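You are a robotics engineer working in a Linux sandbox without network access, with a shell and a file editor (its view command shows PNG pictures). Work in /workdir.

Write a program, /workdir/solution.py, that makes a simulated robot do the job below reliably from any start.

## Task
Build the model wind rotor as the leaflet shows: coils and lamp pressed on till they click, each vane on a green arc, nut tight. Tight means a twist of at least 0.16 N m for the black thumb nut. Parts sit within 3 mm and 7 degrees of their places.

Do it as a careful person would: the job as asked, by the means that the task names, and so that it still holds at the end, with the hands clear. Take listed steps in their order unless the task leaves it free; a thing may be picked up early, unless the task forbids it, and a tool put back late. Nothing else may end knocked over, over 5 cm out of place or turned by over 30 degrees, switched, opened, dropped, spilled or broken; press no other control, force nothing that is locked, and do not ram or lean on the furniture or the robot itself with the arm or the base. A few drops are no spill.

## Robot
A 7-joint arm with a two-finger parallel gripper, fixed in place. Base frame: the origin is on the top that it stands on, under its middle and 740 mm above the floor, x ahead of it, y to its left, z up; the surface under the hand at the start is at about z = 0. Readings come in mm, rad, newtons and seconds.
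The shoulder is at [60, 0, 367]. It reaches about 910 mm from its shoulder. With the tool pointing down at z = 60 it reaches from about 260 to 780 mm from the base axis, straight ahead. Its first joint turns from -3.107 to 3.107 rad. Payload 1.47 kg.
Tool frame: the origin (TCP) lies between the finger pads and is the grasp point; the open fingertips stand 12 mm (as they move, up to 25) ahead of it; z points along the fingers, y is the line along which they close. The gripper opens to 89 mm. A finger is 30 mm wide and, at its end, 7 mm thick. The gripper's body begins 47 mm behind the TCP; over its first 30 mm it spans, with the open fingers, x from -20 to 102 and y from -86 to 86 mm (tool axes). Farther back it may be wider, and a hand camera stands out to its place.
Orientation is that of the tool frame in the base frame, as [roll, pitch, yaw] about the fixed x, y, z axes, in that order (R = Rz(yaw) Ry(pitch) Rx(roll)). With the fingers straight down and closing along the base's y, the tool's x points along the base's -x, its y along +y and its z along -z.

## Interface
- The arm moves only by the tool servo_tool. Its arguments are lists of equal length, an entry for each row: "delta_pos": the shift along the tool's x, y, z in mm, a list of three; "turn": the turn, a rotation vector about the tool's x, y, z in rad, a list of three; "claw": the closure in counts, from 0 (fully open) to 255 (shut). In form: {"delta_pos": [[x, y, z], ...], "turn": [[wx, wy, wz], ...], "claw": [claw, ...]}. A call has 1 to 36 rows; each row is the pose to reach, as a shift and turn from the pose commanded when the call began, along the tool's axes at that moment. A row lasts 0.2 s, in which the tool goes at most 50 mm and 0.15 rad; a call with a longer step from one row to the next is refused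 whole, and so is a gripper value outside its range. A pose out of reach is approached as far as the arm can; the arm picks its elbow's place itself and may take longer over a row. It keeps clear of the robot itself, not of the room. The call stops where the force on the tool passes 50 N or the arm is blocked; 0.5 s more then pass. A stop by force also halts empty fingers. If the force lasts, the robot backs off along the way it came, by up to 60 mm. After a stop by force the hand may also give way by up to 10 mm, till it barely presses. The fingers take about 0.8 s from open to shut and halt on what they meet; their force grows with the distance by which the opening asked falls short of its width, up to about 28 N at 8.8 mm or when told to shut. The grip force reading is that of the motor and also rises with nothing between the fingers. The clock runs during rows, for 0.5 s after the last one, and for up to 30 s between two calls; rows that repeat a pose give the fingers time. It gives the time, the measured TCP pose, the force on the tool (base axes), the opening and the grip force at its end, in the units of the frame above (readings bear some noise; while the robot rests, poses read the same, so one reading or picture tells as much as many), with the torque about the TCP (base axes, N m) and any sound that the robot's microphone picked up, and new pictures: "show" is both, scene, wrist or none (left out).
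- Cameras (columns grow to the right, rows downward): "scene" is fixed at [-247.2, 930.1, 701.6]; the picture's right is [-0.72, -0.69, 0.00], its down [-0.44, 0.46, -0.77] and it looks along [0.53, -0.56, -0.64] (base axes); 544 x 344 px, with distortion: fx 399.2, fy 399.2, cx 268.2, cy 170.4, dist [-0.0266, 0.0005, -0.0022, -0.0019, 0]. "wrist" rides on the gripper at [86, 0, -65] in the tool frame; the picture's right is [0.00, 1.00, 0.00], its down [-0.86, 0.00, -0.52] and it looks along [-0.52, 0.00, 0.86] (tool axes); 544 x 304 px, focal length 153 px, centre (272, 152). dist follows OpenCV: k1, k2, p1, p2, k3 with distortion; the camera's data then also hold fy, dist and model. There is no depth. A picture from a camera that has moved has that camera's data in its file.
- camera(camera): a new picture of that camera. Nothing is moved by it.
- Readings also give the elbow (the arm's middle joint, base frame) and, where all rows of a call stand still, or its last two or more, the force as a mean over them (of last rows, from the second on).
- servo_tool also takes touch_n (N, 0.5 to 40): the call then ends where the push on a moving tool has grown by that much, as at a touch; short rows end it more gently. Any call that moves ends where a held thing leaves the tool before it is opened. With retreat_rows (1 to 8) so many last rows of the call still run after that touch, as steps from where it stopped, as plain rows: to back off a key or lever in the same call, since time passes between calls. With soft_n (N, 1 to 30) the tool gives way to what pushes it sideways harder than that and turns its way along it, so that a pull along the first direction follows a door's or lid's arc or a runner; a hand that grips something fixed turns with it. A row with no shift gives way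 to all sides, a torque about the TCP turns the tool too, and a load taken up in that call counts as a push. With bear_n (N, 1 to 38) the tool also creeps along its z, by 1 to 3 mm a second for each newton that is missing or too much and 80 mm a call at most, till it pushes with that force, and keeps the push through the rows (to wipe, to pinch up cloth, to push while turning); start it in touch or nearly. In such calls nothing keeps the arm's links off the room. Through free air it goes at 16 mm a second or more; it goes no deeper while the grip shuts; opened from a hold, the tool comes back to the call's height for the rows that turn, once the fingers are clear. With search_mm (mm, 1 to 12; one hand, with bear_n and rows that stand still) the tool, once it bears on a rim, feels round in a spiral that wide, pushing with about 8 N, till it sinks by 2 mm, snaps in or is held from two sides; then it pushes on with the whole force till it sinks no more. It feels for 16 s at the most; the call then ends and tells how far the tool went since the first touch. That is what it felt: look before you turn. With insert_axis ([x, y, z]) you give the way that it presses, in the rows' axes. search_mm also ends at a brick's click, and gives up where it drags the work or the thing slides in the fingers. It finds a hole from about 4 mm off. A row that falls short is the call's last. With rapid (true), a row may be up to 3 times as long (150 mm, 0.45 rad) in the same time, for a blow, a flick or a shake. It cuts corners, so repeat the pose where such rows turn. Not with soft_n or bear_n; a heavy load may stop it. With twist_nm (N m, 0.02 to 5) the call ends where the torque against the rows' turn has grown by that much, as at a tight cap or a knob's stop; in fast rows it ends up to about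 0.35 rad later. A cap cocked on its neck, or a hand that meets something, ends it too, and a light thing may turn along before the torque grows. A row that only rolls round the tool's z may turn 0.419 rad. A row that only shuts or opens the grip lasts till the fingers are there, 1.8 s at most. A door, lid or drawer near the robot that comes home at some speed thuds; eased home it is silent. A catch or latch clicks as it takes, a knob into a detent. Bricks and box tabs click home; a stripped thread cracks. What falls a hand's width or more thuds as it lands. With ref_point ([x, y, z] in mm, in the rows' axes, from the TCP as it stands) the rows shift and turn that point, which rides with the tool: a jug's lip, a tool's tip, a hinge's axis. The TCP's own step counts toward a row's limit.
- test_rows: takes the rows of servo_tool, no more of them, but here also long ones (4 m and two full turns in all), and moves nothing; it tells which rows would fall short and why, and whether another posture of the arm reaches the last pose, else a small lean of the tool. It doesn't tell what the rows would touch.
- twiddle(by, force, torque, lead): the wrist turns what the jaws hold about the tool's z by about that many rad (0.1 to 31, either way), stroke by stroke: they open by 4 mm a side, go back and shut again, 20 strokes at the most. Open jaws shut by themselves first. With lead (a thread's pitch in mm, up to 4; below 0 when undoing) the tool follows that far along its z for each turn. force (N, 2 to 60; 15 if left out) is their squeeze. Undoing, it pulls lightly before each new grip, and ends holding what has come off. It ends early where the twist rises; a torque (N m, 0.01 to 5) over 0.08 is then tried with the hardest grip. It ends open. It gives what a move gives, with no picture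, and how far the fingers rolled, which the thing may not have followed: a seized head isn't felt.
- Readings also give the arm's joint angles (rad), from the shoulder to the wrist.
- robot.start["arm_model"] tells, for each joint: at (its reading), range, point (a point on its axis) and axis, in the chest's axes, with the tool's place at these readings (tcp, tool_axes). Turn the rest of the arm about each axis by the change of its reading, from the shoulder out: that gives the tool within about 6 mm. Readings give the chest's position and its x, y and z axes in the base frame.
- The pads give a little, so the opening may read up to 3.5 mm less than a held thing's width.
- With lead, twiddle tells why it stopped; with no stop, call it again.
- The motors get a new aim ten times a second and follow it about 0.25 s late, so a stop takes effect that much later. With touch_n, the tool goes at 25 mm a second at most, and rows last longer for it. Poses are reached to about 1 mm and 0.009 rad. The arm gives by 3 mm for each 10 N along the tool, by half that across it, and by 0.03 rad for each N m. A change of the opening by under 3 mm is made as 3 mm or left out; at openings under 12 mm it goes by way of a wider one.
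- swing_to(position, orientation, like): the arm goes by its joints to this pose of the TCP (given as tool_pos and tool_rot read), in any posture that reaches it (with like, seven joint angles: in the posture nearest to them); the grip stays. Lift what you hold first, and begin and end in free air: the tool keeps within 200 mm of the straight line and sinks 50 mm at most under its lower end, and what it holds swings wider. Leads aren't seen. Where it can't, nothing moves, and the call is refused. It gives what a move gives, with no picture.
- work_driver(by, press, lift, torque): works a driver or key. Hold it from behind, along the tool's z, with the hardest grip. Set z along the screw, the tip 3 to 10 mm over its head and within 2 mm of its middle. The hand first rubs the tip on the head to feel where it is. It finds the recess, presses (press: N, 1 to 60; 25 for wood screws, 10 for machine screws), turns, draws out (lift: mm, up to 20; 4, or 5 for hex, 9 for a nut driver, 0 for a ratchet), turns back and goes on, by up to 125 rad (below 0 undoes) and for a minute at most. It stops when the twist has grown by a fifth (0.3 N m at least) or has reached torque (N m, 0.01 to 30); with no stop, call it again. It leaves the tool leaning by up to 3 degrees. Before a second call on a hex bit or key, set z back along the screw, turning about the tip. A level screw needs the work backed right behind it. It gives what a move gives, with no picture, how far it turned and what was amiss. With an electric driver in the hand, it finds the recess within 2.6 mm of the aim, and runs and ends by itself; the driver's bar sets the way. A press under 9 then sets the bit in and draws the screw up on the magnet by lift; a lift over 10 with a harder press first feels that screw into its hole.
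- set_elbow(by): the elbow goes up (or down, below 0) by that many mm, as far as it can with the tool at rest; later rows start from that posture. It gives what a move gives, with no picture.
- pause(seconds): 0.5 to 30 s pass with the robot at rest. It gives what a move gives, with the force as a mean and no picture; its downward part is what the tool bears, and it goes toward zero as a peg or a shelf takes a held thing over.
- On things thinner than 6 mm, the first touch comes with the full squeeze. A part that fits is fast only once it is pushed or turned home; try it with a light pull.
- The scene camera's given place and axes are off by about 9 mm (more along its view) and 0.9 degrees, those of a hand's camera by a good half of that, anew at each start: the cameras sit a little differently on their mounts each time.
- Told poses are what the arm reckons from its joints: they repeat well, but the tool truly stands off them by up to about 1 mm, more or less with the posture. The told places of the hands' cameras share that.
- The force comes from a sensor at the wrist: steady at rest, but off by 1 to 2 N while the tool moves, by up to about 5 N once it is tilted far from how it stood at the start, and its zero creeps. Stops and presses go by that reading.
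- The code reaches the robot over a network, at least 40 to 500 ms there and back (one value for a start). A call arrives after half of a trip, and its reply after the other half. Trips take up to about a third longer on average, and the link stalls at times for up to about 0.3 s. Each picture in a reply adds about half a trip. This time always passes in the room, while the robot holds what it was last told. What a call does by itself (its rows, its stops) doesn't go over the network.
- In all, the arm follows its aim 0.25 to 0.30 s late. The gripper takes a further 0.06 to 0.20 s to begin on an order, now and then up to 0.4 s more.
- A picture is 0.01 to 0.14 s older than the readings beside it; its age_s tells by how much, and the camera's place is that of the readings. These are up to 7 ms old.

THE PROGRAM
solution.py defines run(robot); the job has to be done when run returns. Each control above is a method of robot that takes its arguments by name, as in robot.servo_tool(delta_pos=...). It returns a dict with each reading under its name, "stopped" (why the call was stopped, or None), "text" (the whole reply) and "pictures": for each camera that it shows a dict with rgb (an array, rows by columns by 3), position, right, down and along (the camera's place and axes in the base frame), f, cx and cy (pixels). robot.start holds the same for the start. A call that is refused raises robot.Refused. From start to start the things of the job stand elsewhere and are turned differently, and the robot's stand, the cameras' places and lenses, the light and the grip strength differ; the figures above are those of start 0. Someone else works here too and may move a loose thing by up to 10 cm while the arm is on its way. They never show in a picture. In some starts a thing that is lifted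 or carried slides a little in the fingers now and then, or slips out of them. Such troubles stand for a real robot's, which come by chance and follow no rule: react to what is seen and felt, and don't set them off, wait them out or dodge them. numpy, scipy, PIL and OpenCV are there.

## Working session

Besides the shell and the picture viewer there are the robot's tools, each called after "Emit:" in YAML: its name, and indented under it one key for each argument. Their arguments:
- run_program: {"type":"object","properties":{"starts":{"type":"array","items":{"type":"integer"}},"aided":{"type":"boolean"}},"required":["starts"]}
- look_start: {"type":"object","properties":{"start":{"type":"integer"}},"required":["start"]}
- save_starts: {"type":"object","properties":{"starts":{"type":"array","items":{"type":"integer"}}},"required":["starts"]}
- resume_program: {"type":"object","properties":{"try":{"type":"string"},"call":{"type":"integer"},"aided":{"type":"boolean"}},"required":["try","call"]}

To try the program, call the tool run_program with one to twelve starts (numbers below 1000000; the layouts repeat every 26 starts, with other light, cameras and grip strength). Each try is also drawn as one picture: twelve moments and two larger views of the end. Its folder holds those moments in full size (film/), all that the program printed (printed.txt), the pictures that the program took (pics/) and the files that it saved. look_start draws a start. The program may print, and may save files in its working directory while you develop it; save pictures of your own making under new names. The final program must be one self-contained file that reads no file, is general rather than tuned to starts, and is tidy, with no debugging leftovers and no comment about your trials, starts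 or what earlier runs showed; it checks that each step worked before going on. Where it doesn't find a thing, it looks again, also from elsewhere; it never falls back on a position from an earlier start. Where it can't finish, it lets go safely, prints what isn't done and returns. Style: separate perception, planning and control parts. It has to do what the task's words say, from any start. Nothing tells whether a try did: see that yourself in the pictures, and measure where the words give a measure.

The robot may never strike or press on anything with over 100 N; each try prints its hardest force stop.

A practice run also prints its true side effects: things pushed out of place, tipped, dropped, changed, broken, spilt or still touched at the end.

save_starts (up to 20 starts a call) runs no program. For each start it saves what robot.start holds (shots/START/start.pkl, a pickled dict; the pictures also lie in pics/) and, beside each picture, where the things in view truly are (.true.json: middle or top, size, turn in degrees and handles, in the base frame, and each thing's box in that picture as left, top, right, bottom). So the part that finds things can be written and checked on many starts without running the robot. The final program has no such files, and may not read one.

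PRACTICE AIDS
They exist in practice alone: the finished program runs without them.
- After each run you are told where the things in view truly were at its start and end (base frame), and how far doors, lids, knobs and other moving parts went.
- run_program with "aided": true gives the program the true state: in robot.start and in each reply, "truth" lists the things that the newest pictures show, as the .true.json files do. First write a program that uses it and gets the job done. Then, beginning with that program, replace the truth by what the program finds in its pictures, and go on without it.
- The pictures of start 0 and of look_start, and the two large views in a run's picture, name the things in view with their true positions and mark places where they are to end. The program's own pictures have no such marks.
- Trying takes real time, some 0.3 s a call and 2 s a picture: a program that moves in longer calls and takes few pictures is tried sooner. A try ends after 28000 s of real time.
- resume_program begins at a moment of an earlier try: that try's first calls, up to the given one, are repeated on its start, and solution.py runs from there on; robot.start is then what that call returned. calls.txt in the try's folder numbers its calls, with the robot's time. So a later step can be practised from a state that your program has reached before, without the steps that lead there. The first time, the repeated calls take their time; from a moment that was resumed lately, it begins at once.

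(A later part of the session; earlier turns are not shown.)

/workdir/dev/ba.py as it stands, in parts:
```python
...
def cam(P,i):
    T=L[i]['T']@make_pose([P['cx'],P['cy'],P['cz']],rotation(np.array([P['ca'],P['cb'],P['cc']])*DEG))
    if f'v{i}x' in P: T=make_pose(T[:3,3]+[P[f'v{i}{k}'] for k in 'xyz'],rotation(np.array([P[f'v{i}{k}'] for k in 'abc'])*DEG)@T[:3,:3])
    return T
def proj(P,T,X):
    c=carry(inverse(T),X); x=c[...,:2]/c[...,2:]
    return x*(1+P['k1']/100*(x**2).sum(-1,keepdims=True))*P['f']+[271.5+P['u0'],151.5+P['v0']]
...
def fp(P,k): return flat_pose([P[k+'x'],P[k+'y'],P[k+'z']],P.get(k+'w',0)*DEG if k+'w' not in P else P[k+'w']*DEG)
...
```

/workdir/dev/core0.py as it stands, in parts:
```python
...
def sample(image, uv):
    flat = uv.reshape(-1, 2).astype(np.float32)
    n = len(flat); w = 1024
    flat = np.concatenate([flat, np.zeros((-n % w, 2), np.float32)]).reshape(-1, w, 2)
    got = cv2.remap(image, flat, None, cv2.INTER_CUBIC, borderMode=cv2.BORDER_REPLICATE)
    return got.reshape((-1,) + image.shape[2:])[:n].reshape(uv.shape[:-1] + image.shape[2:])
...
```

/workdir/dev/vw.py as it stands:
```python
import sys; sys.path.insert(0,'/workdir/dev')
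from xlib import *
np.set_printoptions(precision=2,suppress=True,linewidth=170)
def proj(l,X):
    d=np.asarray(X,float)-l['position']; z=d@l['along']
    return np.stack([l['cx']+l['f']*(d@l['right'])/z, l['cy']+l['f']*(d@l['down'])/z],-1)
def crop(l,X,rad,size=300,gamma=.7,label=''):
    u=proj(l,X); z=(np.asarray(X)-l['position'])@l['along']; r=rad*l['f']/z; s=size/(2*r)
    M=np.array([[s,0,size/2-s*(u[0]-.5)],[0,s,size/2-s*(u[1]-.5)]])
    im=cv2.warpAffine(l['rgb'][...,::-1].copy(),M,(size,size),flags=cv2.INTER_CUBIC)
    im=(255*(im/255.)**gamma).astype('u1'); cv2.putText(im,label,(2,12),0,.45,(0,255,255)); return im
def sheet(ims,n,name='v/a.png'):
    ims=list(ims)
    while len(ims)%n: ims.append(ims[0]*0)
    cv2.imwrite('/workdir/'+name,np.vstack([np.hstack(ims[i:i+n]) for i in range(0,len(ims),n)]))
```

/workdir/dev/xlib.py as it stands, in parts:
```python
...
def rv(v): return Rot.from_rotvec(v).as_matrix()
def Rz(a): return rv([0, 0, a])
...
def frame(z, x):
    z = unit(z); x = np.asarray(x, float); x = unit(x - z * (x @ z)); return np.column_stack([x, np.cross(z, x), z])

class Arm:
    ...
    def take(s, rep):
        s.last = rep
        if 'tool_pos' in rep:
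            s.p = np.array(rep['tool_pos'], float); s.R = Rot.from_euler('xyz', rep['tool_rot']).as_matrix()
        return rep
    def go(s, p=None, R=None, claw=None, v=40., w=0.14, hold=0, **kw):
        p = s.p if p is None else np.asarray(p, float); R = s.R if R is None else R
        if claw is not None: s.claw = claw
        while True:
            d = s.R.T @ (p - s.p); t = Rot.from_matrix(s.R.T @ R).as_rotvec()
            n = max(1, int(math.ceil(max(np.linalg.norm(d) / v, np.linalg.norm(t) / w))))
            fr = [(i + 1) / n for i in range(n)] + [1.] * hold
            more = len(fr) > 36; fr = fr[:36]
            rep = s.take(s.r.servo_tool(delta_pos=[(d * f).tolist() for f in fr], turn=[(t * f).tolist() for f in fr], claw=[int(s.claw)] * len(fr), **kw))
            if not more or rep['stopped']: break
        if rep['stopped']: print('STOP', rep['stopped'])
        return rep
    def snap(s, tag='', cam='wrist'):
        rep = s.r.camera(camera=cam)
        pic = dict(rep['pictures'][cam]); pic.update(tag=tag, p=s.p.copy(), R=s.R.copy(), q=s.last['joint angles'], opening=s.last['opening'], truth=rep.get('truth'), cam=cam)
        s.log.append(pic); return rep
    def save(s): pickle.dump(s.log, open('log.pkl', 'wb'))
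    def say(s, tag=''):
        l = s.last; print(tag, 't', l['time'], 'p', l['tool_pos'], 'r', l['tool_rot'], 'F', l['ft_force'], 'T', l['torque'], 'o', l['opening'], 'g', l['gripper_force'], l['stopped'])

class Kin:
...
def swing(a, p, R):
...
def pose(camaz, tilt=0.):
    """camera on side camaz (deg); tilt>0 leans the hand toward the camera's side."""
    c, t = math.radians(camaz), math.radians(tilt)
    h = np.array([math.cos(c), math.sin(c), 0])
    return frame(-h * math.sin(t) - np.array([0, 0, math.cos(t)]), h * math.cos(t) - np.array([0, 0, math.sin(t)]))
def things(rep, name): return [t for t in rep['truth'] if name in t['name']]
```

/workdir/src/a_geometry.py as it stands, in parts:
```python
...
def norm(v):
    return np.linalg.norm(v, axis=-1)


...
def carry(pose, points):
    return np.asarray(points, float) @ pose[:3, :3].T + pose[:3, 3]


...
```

Emit:
run_program:
  starts: [10]
  aided: true

```text
start 10: the program ran to its end; ended at 45 s after 44 calls; force stops 0; side effects: none; picture: runs/007_start10/film.png
truly, at the start (base frame, mm): rotor base middle [273.0, 132.0, 92.0], turned -86.0 degrees; brass bearing middle [274.0, 559.0, 17.0], turned -16.0 degrees; black magnet disc middle [287.0, -227.0, 20.0], turned -89.0 degrees; white rotor plate middle [209.0, -105.0, 15.0], turned -89.0 degrees; green rotor plate middle [361.0, -103.0, 15.0], turned -89.0 degrees; spacer tube middle [427.0, -250.0, 41.0], turned 142.0 degrees; red collar middle [263.0, 496.0, 11.0], turned 166.0 degrees; rotor vane middle [393.0, 601.0, 17.0], turned 32.0 degrees; rotor vane middle [422.0, 336.0, 18.0], turned 90.0 degrees; rotor vane middle [374.0, 433.0, 20.0], turned -150.0 degrees; rotor vane middle [353.0, 299.0, 15.0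], turned -108.0 degrees; copper coil middle [227.0, 559.0, 15.0], turned -2.0 degrees; copper coil middle [96.0, 476.0, 9.0], turned -55.0 degrees; copper coil middle [204.0, 405.0, 15.0], turned -91.0 degrees; copper coil middle [62.0, 343.0, 9.0], turned -55.0 degrees; yellow signal lamp middle [235.0, 266.0, 10.0], turned -118.0 degrees
truly, at the end (base frame, mm): rotor base middle [273.0, 132.0, 92.0], turned -86.0 degrees; brass bearing middle [274.0, 559.0, 17.0], turned -16.0 degrees; black magnet disc middle [287.0, -227.0, 20.0], turned -89.0 degrees; white rotor plate middle [209.0, -105.0, 15.0], turned -89.0 degrees; green rotor plate middle [361.0, -103.0, 15.0], turned -89.0 degrees; spacer tube middle [427.0, -250.0, 41.0], turned 142.0 degrees; red collar middle [263.0, 496.0, 11.0], turned 166.0 degrees; rotor vane middle [393.0, 601.0, 17.0], turned 32.0 degrees; rotor vane middle [422.0, 336.0, 18.0], turned 90.0 degrees; rotor vane middle [374.0, 433.0, 20.0], turned -150.0 degrees; rotor vane middle [353.0, 299.0, 15.0], turned -108.0 degrees; copper coil middle [227.0, 559.0, 15.0], turned -2.0 degrees; copper coil middle [96.0, 476.0, 9.0], turned -55.0 degrees; copper coil middle [204.0, 405.0, 15.0], turned -91.0 degrees; copper coil middle [62.0, 343.0, 9.0], turned -55.0 degrees; yellow signal lamp middle [235.0, 266.0, 10.0], turned -118.0 degrees
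]
(0, 0, 2) (0, 0, 0) err [-0.1  0.2  0.8] [-1.2  2.  -0. ] [-0.2, -0.5, 0.0]
(0, 0, -2) (0, 0, 0) err [-0.2 -0.   0.5] [-1.2  2.  -0. ] [-0.1, -0.2, -0.3]
(0, 0, -2) (0, 0, 0) err [-0.2  0.1  0.5] [-1.2  0.  -0. ] [-0.1, -0.3, -0.1]
(10, 0, 0) (0, 0, 0) err [-0.   0.2  0.5] [-1.2  2.  -0. ] [-0.2, 0.3, -0.3]
(-10, 0, 0) (0, 0, 0) err [-0.3  0.4  0.4] [-1.2  2.  -0. ] [-0.1, -0.2, -0.5]
(10, 0, 0) (0, 0, 0) err [-0.2  0.2  0.1] [-1.2  2.  -0. ] [-0.3, -0.3, 0.1]
(-10, 0, 0) (0, 0, 0) err [-0.1  0.2  0.4] [-1.2  2.  -0. ] [0.1, -0.5, -0.4]
STOP stopped in row 12: the force on the tool changed by as much as was asked; the commanded pose now lies on the row's line, as far along as the tool got
time: 35.4
tool_pos: [325.0, 205.9, 46.8]
tool_rot: [3.141, -0.002, 0.525]
ft_force: [-0.1, -0.3, 0.3]
torque: [0.06, 0.0, 0.01]
opening: 0.0
gripper_force: 17.7
joint angles: [0.63, 0.337, 0.017, 2.7, -0.054, 0.101, 0.175]
elbow: [178.1, 86.9, 625.9]
joints allow a turn about the tool's z of: [3.84, -4.014]
chest position: [-0.2, -0.0, 367.0]
chest axes: [[1.0, 0.0, 0.0], [0.0, 1.0, 0.0], [0.0, 0.0, 1.0]]
stopped in row 12: the force on the tool changed by as much as was asked; the commanded pose now lies on the row's line, as far along as the tool got
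time: 36.5
tool_pos: [324.9, 205.9, 46.8]
tool_rot: [3.141, -0.004, 0.525]
ft_force: [0.1, -0.2, -0.1]
mean force: [0.05, -0.24, 0.04]
torque: [0.04, 
time: 38.3
tool_pos: [324.9, 205.9, 46.8]
tool_rot: [3.141, -0.002, 0.525]
ft_force: [-1.1, -1.2, 3.2]
mean force: [-0.74, -0.87, 3.24]
torque: [0.07, -0.02, -0.02]
opening: 0.0
gripper_force: 20.3
joint angles: [0.632, 0.337, 0.017, 2.7, -0.054, 0.101, 0.176]
elbow: [178.1, 86.9, 625.9]
joints allow a turn about the tool's z of: [3.84, -4.014]
chest position: [-0.2, -0.0, 367.0]
chest axes: [[1.0
 t 39.1 p [324.9, 205.9, 46.8] r [3.141, -0.002, 0.525] F [0.0, -0.3, 0.2] T [0.06, 0.01, -0.01] o 0.0 g 18.4 None
 t 40.0 p [324.9, 205.9, 46.8] r [3.141, -0.004, 0.525] F [-0.1, -0.3, -0.1] T [0.05, 0.0, -0.01] o 0.0 g 17.8 None
 t 40.8 p [324.8, 206.0, 47.9] r [3.141, -0.004, 0.525] F [0.1, -0.2, -0.1] T [0.03, 0.02, 0.0] o 0.0 g 18.0 None
 t 41.7 p [324.8, 206.0, 47.8] r [3.141, -0.004, 0.525] F [0.1, -0.1, -0.2] T [0.03, 0.02, 0.0] o 0.0 g 18.7 None
 t 42.5 p [324.8, 206.0, 48.9] r [3.141, -0.004, 0.525] F [0.2, -0.2, -0.4] T [0.04, 0.03, 0.0] o 0.0 g 17.7 None
 t 43.3 p [324.8, 206.0, 48.8] r [3.141, -0.004, 0.525] F [0.1, -0.4, -0.3] T [0.06, 0.02, 0.01] o 0.0 g 18.1 None
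```

```bash
cd /workdir; head -27 runs/007_start10/printed.txt
```

```text
(0, 0, 0) (0, 0, 0) err [-0.4  0.   0.1] [-1.2  2.  -0. ] [0.3, -0.2, -0.3]
(0, 0, 0) (0, 0, 0) err [-0.3  0.1  0.1] [-1.2  2.  -0. ] [0.2, -0.3, -0.2]
(0, 0, 0) (0, 0, 0) err [-0.3  0.1  0.1] [-1.2  2.  -0. ] [0.2, -0.1, -0.2]
(0.3, 0, 0) (0, 0, 0) err [-0.6  0.1  0.1] [-1.2  2.  -0. ] [0.2, 0.0, -0.3]
(0.3, 0, 0) (0, 0, 0) err [-0.  -0.2  0.2] [-1.2  2.  -0. ] [0.1, 0.0, 0.0]
(0.3, 0, 0) (0, 0, 0) err [-0.4 -0.1  0.2] [-1.2  2.  -0. ] [0.0, -0.1, 0.0]
(0.3, 0, 0) (0, 0, 0) err [-0.7 -0.1  0.2] [-1.2  2.  -0. ] [0.1, -0.2, -0.2]
(0.3, 0, 0) (0, 0, 0) err [0.6 0.5 0.3] [-1.2  2.  -0. ] [-0.3, -0.2, -0.2]
(0.3, 0, 0) (0, 0, 0) err [0.2 0.5 0.3] [-1.2  2.  -0. ] [-0.4, -0.3, -0.2]
(-0.3, 0, 0) (0, 0, 0) err [0.6 0.4 0.3] [-1.2  2.  -0. ] [-0.3, -0.1, -0.2]
(-0.3, 0, 0) (0, 0, 0) err [0.8 0.5 0.3] [-1.2  2.  -0. ] [-0.3, -0.1, -0.2]
(-0.3, 0, 0) (0, 0, 0) err [-0.   0.9  0.3] [-1.2  2.  -0. ] [-0.2, 0.1, -0.1]
(-0.3, 0, 0) (0, 0, 0) err [0.4 0.8 0.3] [-1.2  2.  -0. ] [-0.2, 0.1, -0.1]
(-0.3, 0, 0) (0, 0, 0) err [0.2 0.1 0.2] [-1.2  2.  -0. ] [-0.2, 0.0, 0.0]
(0, 0.3, 0) (0, 0, 0) err [-0.5  0.7  0.3] [-1.2  2.  -0. ] [0.0, -0.2, -0.2]
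(0, 0.3, 0) (0, 0, 0) err [-0.4  0.3  0.2] [-1.2  2.  -0. ] [0.0, -0.2, -0.4]
(0, 0.3, 0) (0, 0, 0) err [-0.4 -0.   0.3] [-1.2  2.  -0. ] [0.0, -0.4, -0.3]
(0, 0.3, 0) (0, 0, 0) err [-0.4 -0.3  0.3] [-1.2  2.  -0. ] [-0.1, -0.3, -0.3]
(0, -0.3, 0) (0, 0, 0) err [-0.4 -0.   0.3] [-1.2  2.  -0. ] [-0.1, -0.3, -0.3]
(0, -0.3, 0) (0, 0, 0) err [-0.4  0.3  0.3] [-1.2  2.  -0. ] [0.0, -0.2, -0.2]
(0, -0.3, 0) (0, 0, 0) err [-0.4  0.6  0.3] [-1.2  2.  -0. ] [0.0, -0.2, -0.3]
(0, -0.3, 0) (0, 0, 0) err [ 0.4 -0.   0.4] [-1.2  2.  -0. ] [0.1, -0.3, -0.2]
(0, 0, 2) (0, 0, 0) err [-0.9  0.   0.8] [-1.2  0.  -0. ] [-0.1, -0.3, -0.3]
(0, 0, 2) (0, 0, 0) err [-0.4 -0.   0.5] [-1.2  2.  -0. ] [-0.2, -0.1, -0.3]
(0, 0, 2) (0, 0, 0) err [-0.4 -0.   0.2] [-1.2  2.  -0. ] [0.3, 0.0, -0.3]
(0, 0, 2) (0, 0, 0) err [-0.1  0.2  0.8] [-1.2  2.  -0. ] [-0.2, -0.5, 0.0]
(0, 0, -2) (0, 0, 0) err [-0.2 -0.   0.5] [-1.2  2.  -0. ] [-0.1, -0.2, -0.3]
```

```bash
cd /workdir
cat > dev/x5.py <<'EOF'
BASE = np.array([273.5, 132.05, 0]); BY = math.radians(-86.07); TOP = 21.
def tipz(op): return math.sqrt(55**2 - (op / 2 - 8.9)**2) - 30
def cl(op): return int(round(255 * (1 - op / 90)))
def hv(az): return np.array([math.cos(math.radians(az)), math.sin(math.radians(az)), 0])
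Z = np.array([0, 0, 1.])
def gp(foot, az, tilt, d, h, width):
    R = pose(az, tilt)
    return np.array(foot, float) + hv(az) * d + Z * h - R @ [15, 0, tipz(width)], R
def extra(a):
    keys = ('time', 'tool_', 'ft_', 'torque', 'opening', 'gripper_f', 'joint', 'elbow', 'chest')
    t = [l for l in a.last['text'].split('\n') if not l.startswith(keys) and not l.startswith('stopped')]
    if t: print('   >>', t)
def travel(a, p, R, z=260):
    if a.p[2] < z - 5: a.go([a.p[0], a.p[1], z])
    swing(a, [p[0], p[1], z], R)
def bear(a, n, rows=8, **kw):
    a.take(a.r.servo_tool(delta_pos=[[0, 0, 0]] * rows, turn=[[0, 0, 0]] * rows, claw=[a.claw] * rows, bear_n=n, **kw)); a.say('bear'); extra(a)
def pick(a, p, R, width, tag, z=260):
    travel(a, p, R, z); a.go(p + Z * 35, R, claw=cl(width + 14)); a.snap(tag + '_pre'); a.go(p, R, v=10); a.go(claw=255); a.say('grip ' + tag)
    a.go(p + Z * 40, R, v=15); a.snap(tag + '_held')
def lower(a, p, R, n=4, v=2):
    a.go(p, R, v=v, touch_n=n); a.say('low'); extra(a); print('   short', np.round(a.p - p, 1))
def coil(a, foot, az0, k, az):
    pick(a, *gp(foot, az0, 10, 14, 3, 26), 26, 'coil')
    pin = BASE + Rz(BY + math.pi / 4 + k * math.pi / 2) @ [37.2, 0, TOP]
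    p, R = gp(pin, az, 10, 14, 3, 26)
    travel(a, p, R); a.go(p + Z * 22, R); a.go(p + Z * 20, R); a.snap('coil_over'); lower(a, p - Z * 2, R)
    z0 = a.p[2]
    for i in range(6):
        a.take(a.r.servo_tool(delta_pos=[(a.R.T @ Z * -2).tolist()], turn=[[0, 0, 0]], claw=[255])); print('  push', round(a.p[2] - p[2], 1), a.last['ft_force']); extra(a)
        if 'click' in a.last['text']: print({k: v for k, v in a.last.items() if 'ound' in k or 'hear' in k}); break
    a.go(a.p + Z * a.last['ft_force'][2] * .3); a.go(claw=cl(36)); a.go(a.p + Z * 30); a.snap('coil_done')
def on_shaft(a, foot, az0, az, d, h, width, zend, tag, tilt=22):
    pick(a, *gp(foot, az0, tilt, d, h, width), width, tag)
    p, R = gp(BASE + Z * 185, az, tilt, d, h, width)
    travel(a, p, R, p[2] + 30); a.go(p + Z * 10, R); a.go(p + Z * 6, R); a.snap(tag + '_over'); lower(a, p - Z * 12, R)
    lower(a, p + Z * (zend + 25 - 185), R, 8, 5); a.snap(tag + '_near')
    lower(a, p + Z * (zend - 185), R, 5); a.go(claw=cl(width + 8)); a.go(a.p + Z * 25); a.snap(tag + '_done'); a.go(a.p + hv(az) * 15 + Z * 15); a.go(a.p * [1, 1, 0] + Z * 225); a.snap(tag + '_high')
def run(robot):
    a = Arm(robot); a.kin = Kin(robot.start)
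    R = pose(80, 0); travel(a, [130, 400, 0], R); a.go([130, 400, 40], R, claw=cl(20)); lower(a, a.p - Z * 25, R, 3)
    coil(a, [204.2, 405.5, 6], 70, 0, -41)
    coil(a, [96, 476, 0], 70, 1, 49)
    coil(a, [62, 343, 0], 70, 2, 110)
    coil(a, [227, 559, 6], 0, 3, -100)
    on_shaft(a, [274.1, 559.4, 6], 70, 4, 14, 5, 22, TOP + 15, 'bearing')
    on_shaft(a, [287.35, -227.7, 6], .8, 4, 16, 10, 22, TOP + 21 - 3, 'disc')
    print(things(a.last if 'truth' in a.last else dict(truth=a.log[-1]['truth']), 'disc'))
    on_shaft(a, [209.1, -105.5, 6], .7, 4, 16, 7.5, 32, TOP + 29 - 3, 'white')
    on_shaft(a, [427.4, -250.4, 6], -30, 4, 14, 45, 18, TOP + 49 - 3, 'tube')
    a.save()
EOF
cat dev/xlib.py dev/x5.py > solution.py
```

```text
(no output)
```

Emit:
run_program:
  starts: [10]
  aided: true

```text
start 10: the program ran to its end; ended at 228 s after 191 calls; force stops 7, the hardest at 324 N; side effects: none; picture: runs/008_start10/film.png
truly, at the start (base frame, mm): rotor base middle [273.0, 132.0, 92.0], turned -86.0 degrees; brass bearing middle [274.0, 559.0, 17.0], turned -16.0 degrees; black magnet disc middle [287.0, -227.0, 20.0], turned -89.0 degrees; white rotor plate middle [209.0, -105.0, 15.0], turned -89.0 degrees; green rotor plate middle [361.0, -103.0, 15.0], turned -89.0 degrees; spacer tube middle [427.0, -250.0, 41.0], turned 142.0 degrees; red collar middle [263.0, 496.0, 11.0], turned 166.0 degrees; rotor vane middle [393.0, 601.0, 17.0], turned 32.0 degrees; rotor vane middle [422.0, 336.0, 18.0], turned 90.0 degrees; rotor vane middle [374.0, 433.0, 20.0], turned -150.0 degrees; rotor vane middle [353.0, 299.0, 15.0], turned -108.0 degrees; copper coil middle [227.0, 559.0, 15.0], turned -2.0 degrees; copper coil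 middle [96.0, 476.0, 9.0], turned -55.0 degrees; copper coil middle [204.0, 405.0, 15.0], turned -91.0 degrees; copper coil middle [62.0, 343.0, 9.0], turned -55.0 degrees; yellow signal lamp middle [235.0, 266.0, 10.0], turned -118.0 degrees
truly, at the end (base frame, mm): rotor base middle [273.0, 132.0, 92.0], turned -86.0 degrees; brass bearing middle [129.0, 18.0, 10.0], turned 71.0 degrees; black magnet disc middle [273.0, 132.0, 64.0], turned -86.0 degrees; white rotor plate middle [274.0, 132.0, 67.0], turned -86.0 degrees; green rotor plate middle [361.0, -103.0, 15.0], turned -89.0 degrees; spacer tube middle [273.0, 132.0, 114.0], turned 172.0 degrees; red collar middle [264.0, 492.0, 11.0], turned 166.0 degrees; rotor vane middle [393.0, 601.0, 17.0], turned 32.0 degrees; rotor vane middle [425.0, 334.0, 17.0], turned 90.0 degrees; rotor vane middle [376.0, 431.0, 20.0], turned -150.0 degrees; rotor vane middle [354.0, 299.0, 15.0], turned -109.0 degrees; yellow signal lamp middle [235.0, 266.0, 10.0], turned -118.0 degrees; black thumb nut middle [301.0, 346.0, 14.0], turned -19.0 degrees; leaflet middle [585.0, 140.0, 133.0], turned -90.0 degrees; disc board middle [286.0, -159.0, 13.0], turned -89.0 degrees; vane board middle [316.0, 443.0, 7.0], turned -89.0 degrees
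at 324 N']
   short [ 0.3  0.1 15.3]
[{'name': 'black magnet disc', 'centre': [273.0, 132.0, 64.0], 'size': [104.0, 104.0, 28.0], 'yaw': -86.0, 'tilt': 3, 'foot_top_z': [47.0, 81.0]}]
grip white t 183.2 p [220.6, -105.4, 42.4] r [3.136, 0.381, 0.011] F [-0.3, -0.2, 0.3] T [0.01, -0.09, -0.01] o 31.2 g 28.0 None
low t 192.7 p [285.3, 133.1, 208.9] r [-3.138, 0.382, 0.078] F [0.0, -0.3, -0.5] T [0.04, -0.04, 0.0] o 30.8 g 28.0 None
   >> ['stops so far: 7, the hardest at 324 N']
   short [0.5 0.3 0. ]
low t 197.5 p [284.8, 132.4, 107.5] r [3.138, 0.377, 0.068] F [-0.2, -0.3, -0.4] T [0.03, -0.08, 0.0] o 30.8 g 27.6 None
   >> ['stops so far: 7, the hardest at 324 N']
   short [ 0.  -0.4 -0.4]
STOP stopped in row 9: the force on the tool changed by as much as was asked; the commanded pose now lies on the row's line, as far along as the tool got
low t 200.1 p [285.2, 132.5, 95.4] r [3.142, 0.391, 0.07] F [-0.1, -0.4, 2.2] T [0.08, 0.04, 0.02] o 30.8 g 27.6 stopped in row 9: the force on the tool changed by as much as was asked; the commanded pose now lies on the row's line, as far along as the tool got
   >> ['stops so far: 7, the hardest at 324 N']
   short [ 0.4 -0.3 12.5]
grip tube t 212.3 p [436.5, -255.7, 79.9] r [-3.138, 0.386, -0.524] F [0.4, -1.0, -0.6] T [0.19, 0.07, -0.04] o 17.6 g 27.8 None
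low t 221.8 p [282.5, 132.8, 246.5] r [-3.14, 0.386, 0.068] F [0.0, -0.1, 0.0] T [0.0, -0.06, 0.0] o 17.6 g 27.8 None
   >> ['stops so far: 7, the hardest at 324 N']
   short [-0.4  0.1 -0.3]
STOP stopped in row 3: the force on the tool changed by as much as was asked; the commanded pose now lies on the row's line, as far along as the tool got
low t 223.0 p [283.0, 133.0, 244.0] r [-3.14, 0.384, 0.068] F [0.4, -0.8, 0.4] T [0.0, -0.09, -0.01] o 17.6 g 28.1 stopped in row 3: the force on the tool changed by as much as was asked; the commanded pose now lies on the row's line, as far along as the tool got
   >> ['stops so far: 7, the hardest at 324 N']
   short [ 0.1  0.3 78.2]
STOP stopped in row 3: the force on the tool changed by as much as was asked; the commanded pose now lies on the row's line, as far along as the tool got
low t 224.2 p [283.1, 133.0, 244.0] r [-3.14, 0.386, 0.068] F [-0.2, -0.8, 0.9] T [0.03, -0.09, -0.02] o 17.6 g 27.9 stopped in row 3: the force on the tool changed by as much as was asked; the commanded pose now lies on the row's line, as far along as the tool got
   >> ['stops so far: 7, the hardest at 324 N']
   short [  0.2   0.3 103.2]
```

```bash
cd /workdir; sed 's/; the commanded pose.*//; s/ r \[[^]]*\]//' runs/008_start10/printed.txt
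```

```text
STOP stopped in row 9: the force on the tool changed by as much as was asked
low t 8.1 p [129.3, 400.9, 25.8] F [0.2, -0.1, 0.3] T [0.02, 0.01, 0.0] o 20.4 g 0.3 stopped in row 9: the force on the tool changed by as much as was asked
   short [ 0.3  0.6 10.8]
grip coil t 15.9 p [204.5, 408.4, 36.3] F [-0.6, -0.1, 0.9] T [0.01, -0.07, 0.01] o 24.1 g 27.8 None
STOP stopped in row 5: the force on the tool passed its limit at 324 N (the readings are from after the stop)
STOP stopped in row 1: the force on the tool passed its limit at 75 N (the readings are from after the stop)
STOP stopped in row 3: the force on the tool changed by as much as was asked
low t 25.6 p [306.2, 110.2, 93.6] F [0.3, -1.1, 0.1] T [0.17, 0.11, 0.03] o 24.1 g 28.0 stopped in row 3: the force on the tool changed by as much as was asked
   >> ['stops so far: 2, the hardest at 324 N']
   short [ 2.   4.9 44.5]
  push 42.5 [-1.5, -2.9, 5.2]
   >> ['stops so far: 2, the hardest at 324 N']
  push 42.5 [-3.6, -2.1, 11.5]
   >> ['stops so far: 2, the hardest at 324 N']
  push 42.5 [-4.8, -1.1, 17.8]
   >> ['stops so far: 2, the hardest at 324 N']
  push 42.4 [-6.4, -1.3, 23.6]
   >> ['stops so far: 2, the hardest at 324 N']
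  push 42.4 [-9.7, -0.1, 30.7]
   >> ['stops so far: 2, the hardest at 324 N']
  push 42.4 [-11.1, 0.8, 36.6]
   >> ['stops so far: 2, the hardest at 324 N']
grip coil t 43.4 p [97.4, 479.6, 30.2] F [-0.2, 0.3, 0.6] T [-0.03, -0.06, 0.01] o 25.6 g 27.6 None
STOP stopped in row 2: the force on the tool changed by as much as was asked
low t 53.4 p [302.9, 164.5, 71.6] F [0.3, 0.8, -0.9] T [-0.05, -0.03, 0.01] o 25.6 g 28.0 stopped in row 2: the force on the tool changed by as much as was asked
   >> ['stops so far: 2, the hardest at 324 N']
   short [ 2.6  1.7 22.5]
  push 19.2 [0.6, 2.5, -0.4]
   >> ['stops so far: 2, the hardest at 324 N']
  push 18.9 [-0.6, 0.5, 4.4]
   >> ['stops so far: 2, the hardest at 324 N']
  push 18.8 [-0.8, 1.6, 9.8]
   >> ['stops so far: 2, the hardest at 324 N']
  push 18.5 [-2.9, -0.5, 17.1]
   >> ['stops so far: 2, the hardest at 324 N']
  push 16.6 [-2.1, -0.7, 15.6]
   >> ['stops so far: 2, the hardest at 324 N']
  push 16.5 [-2.8, -3.6, 21.9]
   >> ['stops so far: 2, the hardest at 324 N']
grip coil t 72.2 p [63.1, 346.1, 29.7] F [-0.7, -0.1, 0.8] T [0.03, -0.09, 0.0] o 25.6 g 28.2 None
STOP stopped in row 5: the force on the tool passed its limit at 254 N (the readings are from after the stop)
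STOP stopped in row 1: the force on the tool passed its limit at 79 N (the readings are from after the stop)
STOP stopped in row 3: the force on the tool changed by as much as was asked
low t 82.2 p [246.4, 160.0, 94.9] F [-0.9, 0.4, 0.7] T [-0.05, -0.11, 0.0] o 25.6 g 27.4 stopped in row 3: the force on the tool changed by as much as was asked
   >> ['stops so far: 4, the hardest at 324 N']
   short [ 2.2  0.2 45.8]
  push 43.8 [-2.0, -0.1, 5.5]
   >> ['stops so far: 4, the hardest at 324 N']
  push 43.8 [-2.1, -1.9, 10.8]
   >> ['stops so far: 4, the hardest at 324 N']
  push 43.9 [-1.5, -5.8, 17.8]
   >> ['stops so far: 4, the hardest at 324 N']
  push 43.8 [-2.3, -6.9, 23.9]
   >> ['stops so far: 4, the hardest at 324 N']
  push 43.7 [-2.0, -6.2, 28.5]
   >> ['stops so far: 4, the hardest at 324 N']
  push 43.4 [-3.6, -8.3, 34.8]
   >> ['stops so far: 4, the hardest at 324 N']
grip coil t 100.3 p [232.3, 559.5, 37.9] F [0.2, -0.9, 4.1] T [0.11, -0.11, 0.0] o 26.0 g 28.0 None
STOP stopped in row 5: the force on the tool passed its limit at 151 N (the readings are from after the stop)
STOP stopped in row 1: the force on the tool passed its limit at 87 N (the readings are from after the stop)
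STOP stopped in row 3: the force on the tool changed by as much as was asked
low t 110.8 p [250.9, 104.4, 96.5] F [0.8, 0.5, 0.1] T [0.03, 0.06, 0.03] o 26.0 g 28.1 stopped in row 3: the force on the tool changed by as much as was asked
   >> ['stops so far: 6, the hardest at 324 N']
   short [ 2.5  3.9 47.4]
  push 43.9 [0.6, -0.9, -1.3]
   >> ['stops so far: 7, the hardest at 324 N']
  push 42.6 [-0.2, -1.1, -1.3]
   >> ['stops so far: 7, the hardest at 324 N']
  push 39.8 [-0.5, -0.8, -1.0]
   >> ['stops so far: 7, the hardest at 324 N']
  push 37.8 [-0.3, -0.4, -1.1]
   >> ['stops so far: 7, the hardest at 324 N']
  push 36.6 [0.0, -0.2, -1.5]
   >> ['stops so far: 7, the hardest at 324 N']
  push 34.2 [0.3, -0.6, -1.5]
   >> ['stops so far: 7, the hardest at 324 N']
grip bearing t 129.6 p [278.2, 568.3, 39.5] F [-0.7, 0.4, 2.1] T [0.03, -0.14, 0.05] o 22.0 g 27.7 None
STOP stopped in row 6: the force on the tool changed by as much as was asked
low t 139.4 p [282.7, 132.8, 217.7] F [-0.4, -0.8, 0.7] T [0.06, -0.08, -0.02] o 22.0 g 28.2 stopped in row 6: the force on the tool changed by as much as was asked
   >> ['stops so far: 7, the hardest at 324 N']
   short [-0.2  0.1 10.9]
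STOP stopped in row 2: the force on the tool changed by as much as was asked
low t 140.5 p [282.8, 132.8, 217.6] F [-0.3, -0.5, 0.8] T [0.01, -0.09, 0.0] o 22.0 g 27.8 stopped in row 2: the force on the tool changed by as much as was asked
   >> ['stops so far: 7, the hardest at 324 N']
   short [-1.000e-01  1.000e-01  1.228e+02]
STOP stopped in row 3: the force on the tool changed by as much as was asked
low t 141.8 p [282.9, 132.8, 217.6] F [-0.3, -0.6, 0.8] T [0.03, -0.08, -0.01] o 22.0 g 28.0 stopped in row 3: the force on the tool changed by as much as was asked
   >> ['stops so far: 7, the hardest at 324 N']
   short [-0.000e+00  1.000e-01  1.478e+02]
grip disc t 153.0 p [298.6, -227.3, 44.8] F [-0.7, -0.2, 1.6] T [0.17, -0.07, 0.03] o 22.0 g 27.6 None
low t 163.4 p [285.2, 132.8, 212.3] F [0.0, -0.4, -1.3] T [0.05, -0.07, -0.02] o 22.0 g 27.8 None
   >> ['stops so far: 7, the hardest at 324 N']
   short [ 0.3 -0.   0.5]
low t 168.4 p [285.0, 132.8, 102.5] F [-0.3, -0.2, -1.3] T [0.02, -0.11, 0.0] o 22.0 g 27.9 None
   >> ['stops so far: 7, the hardest at 324 N']
   short [ 0.1 -0.  -0.3]
STOP stopped in row 7: the force on the tool changed by as much as was asked
low t 170.5 p [285.2, 132.9, 93.1] F [-0.2, -0.4, -1.5] T [0.04, -0.07, -0.01] o 22.0 g 28.0 stopped in row 7: the force on the tool changed by as much as was asked
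   >> ['stops so far: 7, the hardest at 324 N']
   short [ 0.3  0.1 15.3]
[{'name': 'black magnet disc', 'centre': [273.0, 132.0, 64.0], 'size': [104.0, 104.0, 28.0], 'yaw': -86.0, 'tilt': 3, 'foot_top_z': [47.0, 81.0]}]
grip white t 183.2 p [220.6, -105.4, 42.4] F [-0.3, -0.2, 0.3] T [0.01, -0.09, -0.01] o 31.2 g 28.0 None
low t 192.7 p [285.3, 133.1, 208.9] F [0.0, -0.3, -0.5] T [0.04, -0.04, 0.0] o 30.8 g 28.0 None
   >> ['stops so far: 7, the hardest at 324 N']
   short [0.5 0.3 0. ]
low t 197.5 p [284.8, 132.4, 107.5] F [-0.2, -0.3, -0.4] T [0.03, -0.08, 0.0] o 30.8 g 27.6 None
   >> ['stops so far: 7, the hardest at 324 N']
   short [ 0.  -0.4 -0.4]
STOP stopped in row 9: the force on the tool changed by as much as was asked
low t 200.1 p [285.2, 132.5, 95.4] F [-0.1, -0.4, 2.2] T [0.08, 0.04, 0.02] o 30.8 g 27.6 stopped in row 9: the force on the tool changed by as much as was asked
   >> ['stops so far: 7, the hardest at 324 N']
   short [ 0.4 -0.3 12.5]
grip tube t 212.3 p [436.5, -255.7, 79.9] F [0.4, -1.0, -0.6] T [0.19, 0.07, -0.04] o 17.6 g 27.8 None
low t 221.8 p [282.5, 132.8, 246.5] F [0.0, -0.1, 0.0] T [0.0, -0.06, 0.0] o 17.6 g 27.8 None
   >> ['stops so far: 7, the hardest at 324 N']
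   short [-0.4  0.1 -0.3]
STOP stopped in row 3: the force on the tool changed by as much as was asked
low t 223.0 p [283.0, 133.0, 244.0] F [0.4, -0.8, 0.4] T [0.0, -0.09, -0.01] o 17.6 g 28.1 stopped in row 3: the force on the tool changed by as much as was asked
   >> ['stops so far: 7, the hardest at 324 N']
   short [ 0.1  0.3 78.2]
STOP stopped in row 3: the force on the tool changed by as much as was asked
low t 224.2 p [283.1, 133.0, 244.0] F [-0.2, -0.8, 0.9] T [0.03, -0.09, -0.02] o 17.6 g 27.9 stopped in row 3: the force on the tool changed by as much as was asked
   >> ['stops so far: 7, the hardest at 324 N']
   short [  0.2   0.3 103.2]
```

```bash
cd /workdir
cat > dev/t.py <<'EOF'
from vw import *
L=pickle.load(open('runs/008_start10/log.pkl','rb'))
print([(i,l['tag']) for i,l in enumerate(L)])
ims=[]
for i in (4,5,6,17,18,22,23,24,25,26,28,29,30,31,32,34,35,36):
    l=L[i]; im=cv2.resize(l['rgb'][90:290,162:382,::-1],None,fx=1.5,fy=1.5,interpolation=cv2.INTER_CUBIC); im=(255*(im/255.)**.7).astype('u1'); cv2.putText(im,l['tag'],(2,12),0,.45,(0,255,255)); ims.append(im)
sheet(ims,6)
EOF
python3 dev/t.py >/dev/null
```

```text
(no output)
```

View /workdir/v/a.png

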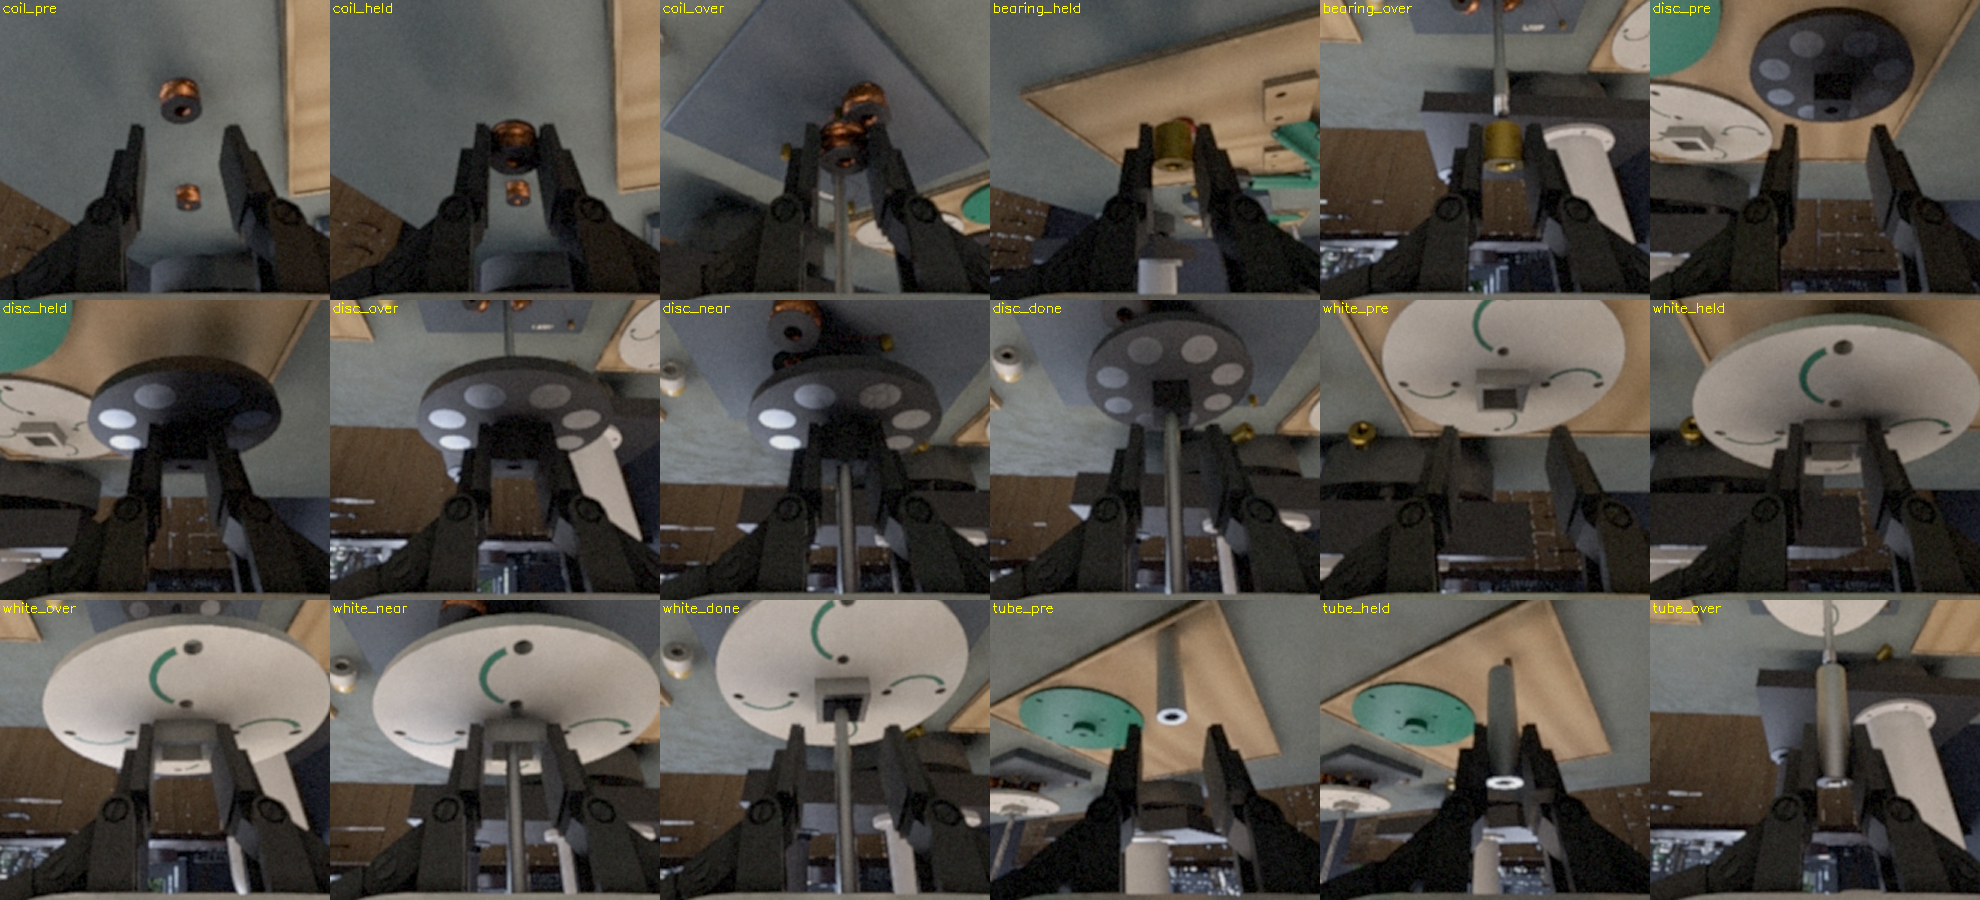

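```bash
cd /workdir; cat > dev/x6.py <<'EOF'
BASE = np.array([273.5, 132.05, 0]); BY = math.radians(-86.07); TOP = 22.
def tipz(op): return math.sqrt(55**2 - (op / 2 - 8.9)**2) - 29.5
def cl(op): return int(round(255 * (1 - op / 90)))
def hv(az): return np.array([math.cos(math.radians(az)), math.sin(math.radians(az)), 0])
Z = np.array([0, 0, 1.]); D = math.pi / 180
def gp(foot, az, tilt, d, h, width):
    R = pose(az, tilt)
    return np.array(foot, float) + hv(az) * d + Z * h - R @ [15, 0, tipz(width)], R
def extra(a):
    keys = ('time', 'tool_', 'ft_', 'torque', 'opening', 'gripper_f', 'joint', 'elbow', 'chest', 'mean f', 'stops so')
    return [l[:260] for l in a.last['text'].split('\n') if not l.startswith(keys) and 'as was asked' not in l] or ''
def tell(a, tag, p): print(' ', tag, np.round(a.p - p, 1), a.last['ft_force'], a.last['opening'], extra(a))
def travel(a, p, R, z=260):
    if a.p[2] < z - 5: a.go([a.p[0], a.p[1], z])
    assert swing(a, [p[0], p[1], z], R)
def search(a, p, n=8, mm=4):
    a.take(a.r.servo_tool(delta_pos=[[0, 0, 0]] * 3, turn=[[0, 0, 0]] * 3, claw=[a.claw] * 3, bear_n=n, search_mm=mm, insert_axis=(a.R.T @ -Z).tolist())); tell(a, 'search', p)
def pick(a, p, R, width, tag, z=260, touch=False):
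    print(tag, a.last['time'])
    travel(a, p, R, z); a.go(p + Z * 40, R, claw=cl(width + 12)); a.snap(tag + '_pre')
    if touch:
        if lower(a, p - Z * 3, R, 2.5): a.go(a.p + Z * .7)
    else: lower(a, p, R)
    a.go(claw=255); tell(a, 'grip', p); g = a.p.copy(), a.R.copy()
    a.go(p + Z * 40, R, v=15); a.snap(tag + '_held'); return g
def lower(a, p, R, n=4, v=5):
    a.go(p, R, v=v, touch_n=n); tell(a, 'low', p); return a.last['stopped']
def push(a, p):
    for i in range(7):
        a.take(a.r.servo_tool(delta_pos=[(a.R.T @ Z * -2).tolist()], turn=[[0, 0, 0]], claw=[255])); tell(a, 'push', p)
        if 'click' in a.last['text']: print({k: v for k, v in a.last.items() if 'click' in str(v) and k != 'text'}); break
        if a.last['ft_force'][2] > 34: break
    a.go(a.p + Z * a.last['ft_force'][2] * .3)
def press(a, top, az, tilt):
    p, R = gp(top, az, tilt, 0 if tilt else 15, 0, 0)
    a.go(p + Z * 15, R, v=10); a.go(claw=255); lower(a, p - Z, R); push(a, p); a.go(p + Z * 25, R); a.snap('pressed')
def coil(a, foot, az0, k, az):
    pick(a, *gp(foot, az0, 20, 12, 2, 26), 26, 'coil')
    pin = BASE + Rz(BY + math.pi / 4 + k * math.pi / 2) @ [37.2, 0, TOP]
    p, R = gp(pin, az, 20, 12, 2, 26)
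    travel(a, p, R); a.go(p + Z * 110, R); assert not lower(a, p + Z * 18, R, 6); a.snap('coil_over'); lower(a, p - Z * 2, R)
    if a.p[2] - p[2] > 8: search(a, p)
    if k != 1: push(a, p)
    a.go(claw=cl(34)); a.go(a.p + Z * 30); a.snap('coil_done')
    if k == 1: press(a, pin + Z * 18, az, 20)
def on_shaft(a, foot, az0, az, d, h, width, zend, tag, tilt=33):
    pick(a, *gp(foot, az0, tilt, d, h, width), width, tag)
    p, R = gp(BASE + Z * 185, az, tilt, d, h, width)
    travel(a, p, R, max(260, p[2] + 55)); a.go(p + Z * 15, R); a.go(p + Z * 6, R, v=5); a.snap(tag + '_over')
    if lower(a, p - Z * 12, R): search(a, p, 6)
    lower(a, p + Z * (zend + 25 - 185), R, 8); a.snap(tag + '_near')
    lower(a, p + Z * (zend - 185), R, 5); a.go(claw=cl(width + 8)); a.go(a.p + Z * 25, v=10); a.snap(tag + '_done'); a.go(a.p + hv(az) * 25 + Z * 15, v=10); a.go(a.p * [1, 1, 0] + Z * 235); a.snap(tag + '_high')
    print([(t['name'], t['centre'], t['yaw'], t['tilt']) for t in a.log[-1]['truth'] if np.linalg.norm(t['centre'][:2] - BASE[:2]) < 20][1:])
def lamp(a):
    c = np.array([234.96, 265.8, 10.8]); up = Rz(158.3 * D) @ rv([0, 93.6 * D, 0]) @ Z
    F = frame(up, Z); p0, R0 = gp([0, 0, -16.5], 0, 35, 16, -4, 22)
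    pick(a, c + F @ p0, F @ R0, 22, 'lamp')
    pin = BASE + Rz(BY) @ [80.6, -56.2, TOP]; p, R = gp(pin, -80, 35, 16, -4, 22)
    travel(a, p, R); a.go(p + Z * 90, R); assert not lower(a, p + Z * 18, R, 6); a.snap('lamp_over'); lower(a, p + Z * 4, R)
    if a.p[2] - p[2] > 9: search(a, p)
    a.go(claw=cl(32)); a.go(a.p + Z * 50, v=10); a.snap('lamp_done'); a.go(a.p + Z * 20, pose(-80, 0)); press(a, pin + Z * 33, -80, 0)
def run(robot):
    a = Arm(robot); a.kin = Kin(robot.start)
    try:
        coil(a, [204.2, 405.5, 6], 70, 0, -41)
        coil(a, [96, 476, 0], 70, 1, 49)
        coil(a, [62, 343, 0], 70, 2, 120)
        coil(a, [227, 559, 6], 170, 3, -100)
        on_shaft(a, [274.1, 559.4, 6], 90, 4, 14, 4, 22, TOP + 16, 'bearing')
        on_shaft(a, [287.35, -227.7, 6], -89.2, 4, 15, 10, 22, TOP + 21 - 3, 'disc')
        on_shaft(a, [209.1, -105.5, 6], .7, 4, 15, 7.5, 32, TOP + 29 - 3, 'white')
        on_shaft(a, [427.4, -250.4, 6], -80, 4, 16, 40, 18, TOP + 49 - 3, 'tube')
        vane(a, [372.48, 433, 24.5], -61.9, -3.2, -66.5, 0)
        vane(a, [354.37, 300.31, 10.36], -18.4, -.17, 106.7, 1)
    finally:
        a.save()
def vane(a, c, w, pp, q, k):
    V = Rz(w * D) @ rv([0, (90 + pp) * D, 0]) @ Rz(q * D); c = np.array(c)
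    s = np.sign(V[2, 1]); along = V[:, 2]; n = rv(along * (-9 * D if k else 0)) @ V[:, 1] * s
    R = frame(along - n, along + n); p = c - along * 22 - n * (3 if k else 9) - R @ [-15, 0, tipz(43)]
    gp_, gR = pick(a, p, R, 43, 'vane', touch=bool(k))
    Rv, pv = gR.T @ V, gR.T @ (c - gp_)
    H = np.array([340.37, 505.7, 14.7])
    y = np.array([-s, 0, 0.]); W = np.column_stack([np.cross(y, -Z), y, -Z])
    R = W @ Rv.T; p = H + Z * 43 - R @ pv
    travel(a, p, R, 200); a.go(p + Z * 30, R); lower(a, p + Z * 10, R); a.snap('vane_over'); lower(a, p - Z * 2, R, 3)
    if a.p[2] - p[2] > 2.5: search(a, p, 5)
    a.snap('vane_in'); a.go(claw=cl(55)); a.go(a.p + Z * 50, v=15); a.snap('vane_stood')
    print([(t['centre'], t['yaw'], t['tilt']) for t in things(a.log[-1], 'vane')])
    R = pose(90, 0); p = H + y * 5.25 + Z * (86 - 22 + 25)
    pick(a, p, R, 20, 'upvane', 200)
    wy = things(a.log[-1], 'white'); print(wy)
    Rv, pv = R.T @ W, R.T @ (H + Z * 43 - p)
    az = 4 + 90 * k; y = hv(az - 90); W = np.column_stack([np.cross(y, -Z), y, -Z])
    R = W @ Rv.T; p = BASE + hv(az) * 46 + Z * (57 + 43) - R @ pv
    if not swing(a, [p[0], p[1], 330], R) if a.go(a.p * [1, 1, 0] + Z * 330) else 0: return
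    a.go(p + Z * 70, R); lower(a, p + Z * 10, R); a.snap('upvane_over'); lower(a, p - Z * 2, R, 3)
    if a.p[2] - p[2] > 2.5: search(a, p, 4)
    a.snap('upvane_in'); a.go(claw=cl(28)); a.go(a.p + Z * 40, v=10); a.snap('upvane_done')
    print([(t['centre'], t['yaw'], t['tilt']) for t in things(a.log[-1], 'vane') + things(a.log[-1], 'white')])
EOF
sed -i "s/if rep\['stopped'\]: print('STOP'/if rep['stopped'] and 'as was asked' not in rep['stopped']: print('STOP'/" dev/xlib.py
cat dev/xlib.py dev/x6.py > solution.py
cat > dev/t.py <<'EOF'
from ba import *
P=pickle.load(open('dev/P4.pkl','rb'))
for y in (-16,-14,-12,-10,10,12,14,16): print(y,sample(L[4]['rgb'],proj(P,cam(P,4),carry(fp(P,'w'),[[46,y,6]]))))
EOF
python3 dev/t.py
```

```text
-16 [[123 111  99]]
-14 [[128 114 100]]
-12 [[126 113 100]]
-10 [[125 111  99]]
10 [[144 131 120]]
12 [[136 129 118]]
14 [[56 69 55]]
16 [[103 107  93]]
```

```bash
cd /workdir; sed -i 's/y = hv(az - 90)/y = hv(az + 90)/' dev/x6.py; cat dev/xlib.py dev/x6.py > solution.py
```

```text
(no output)
```

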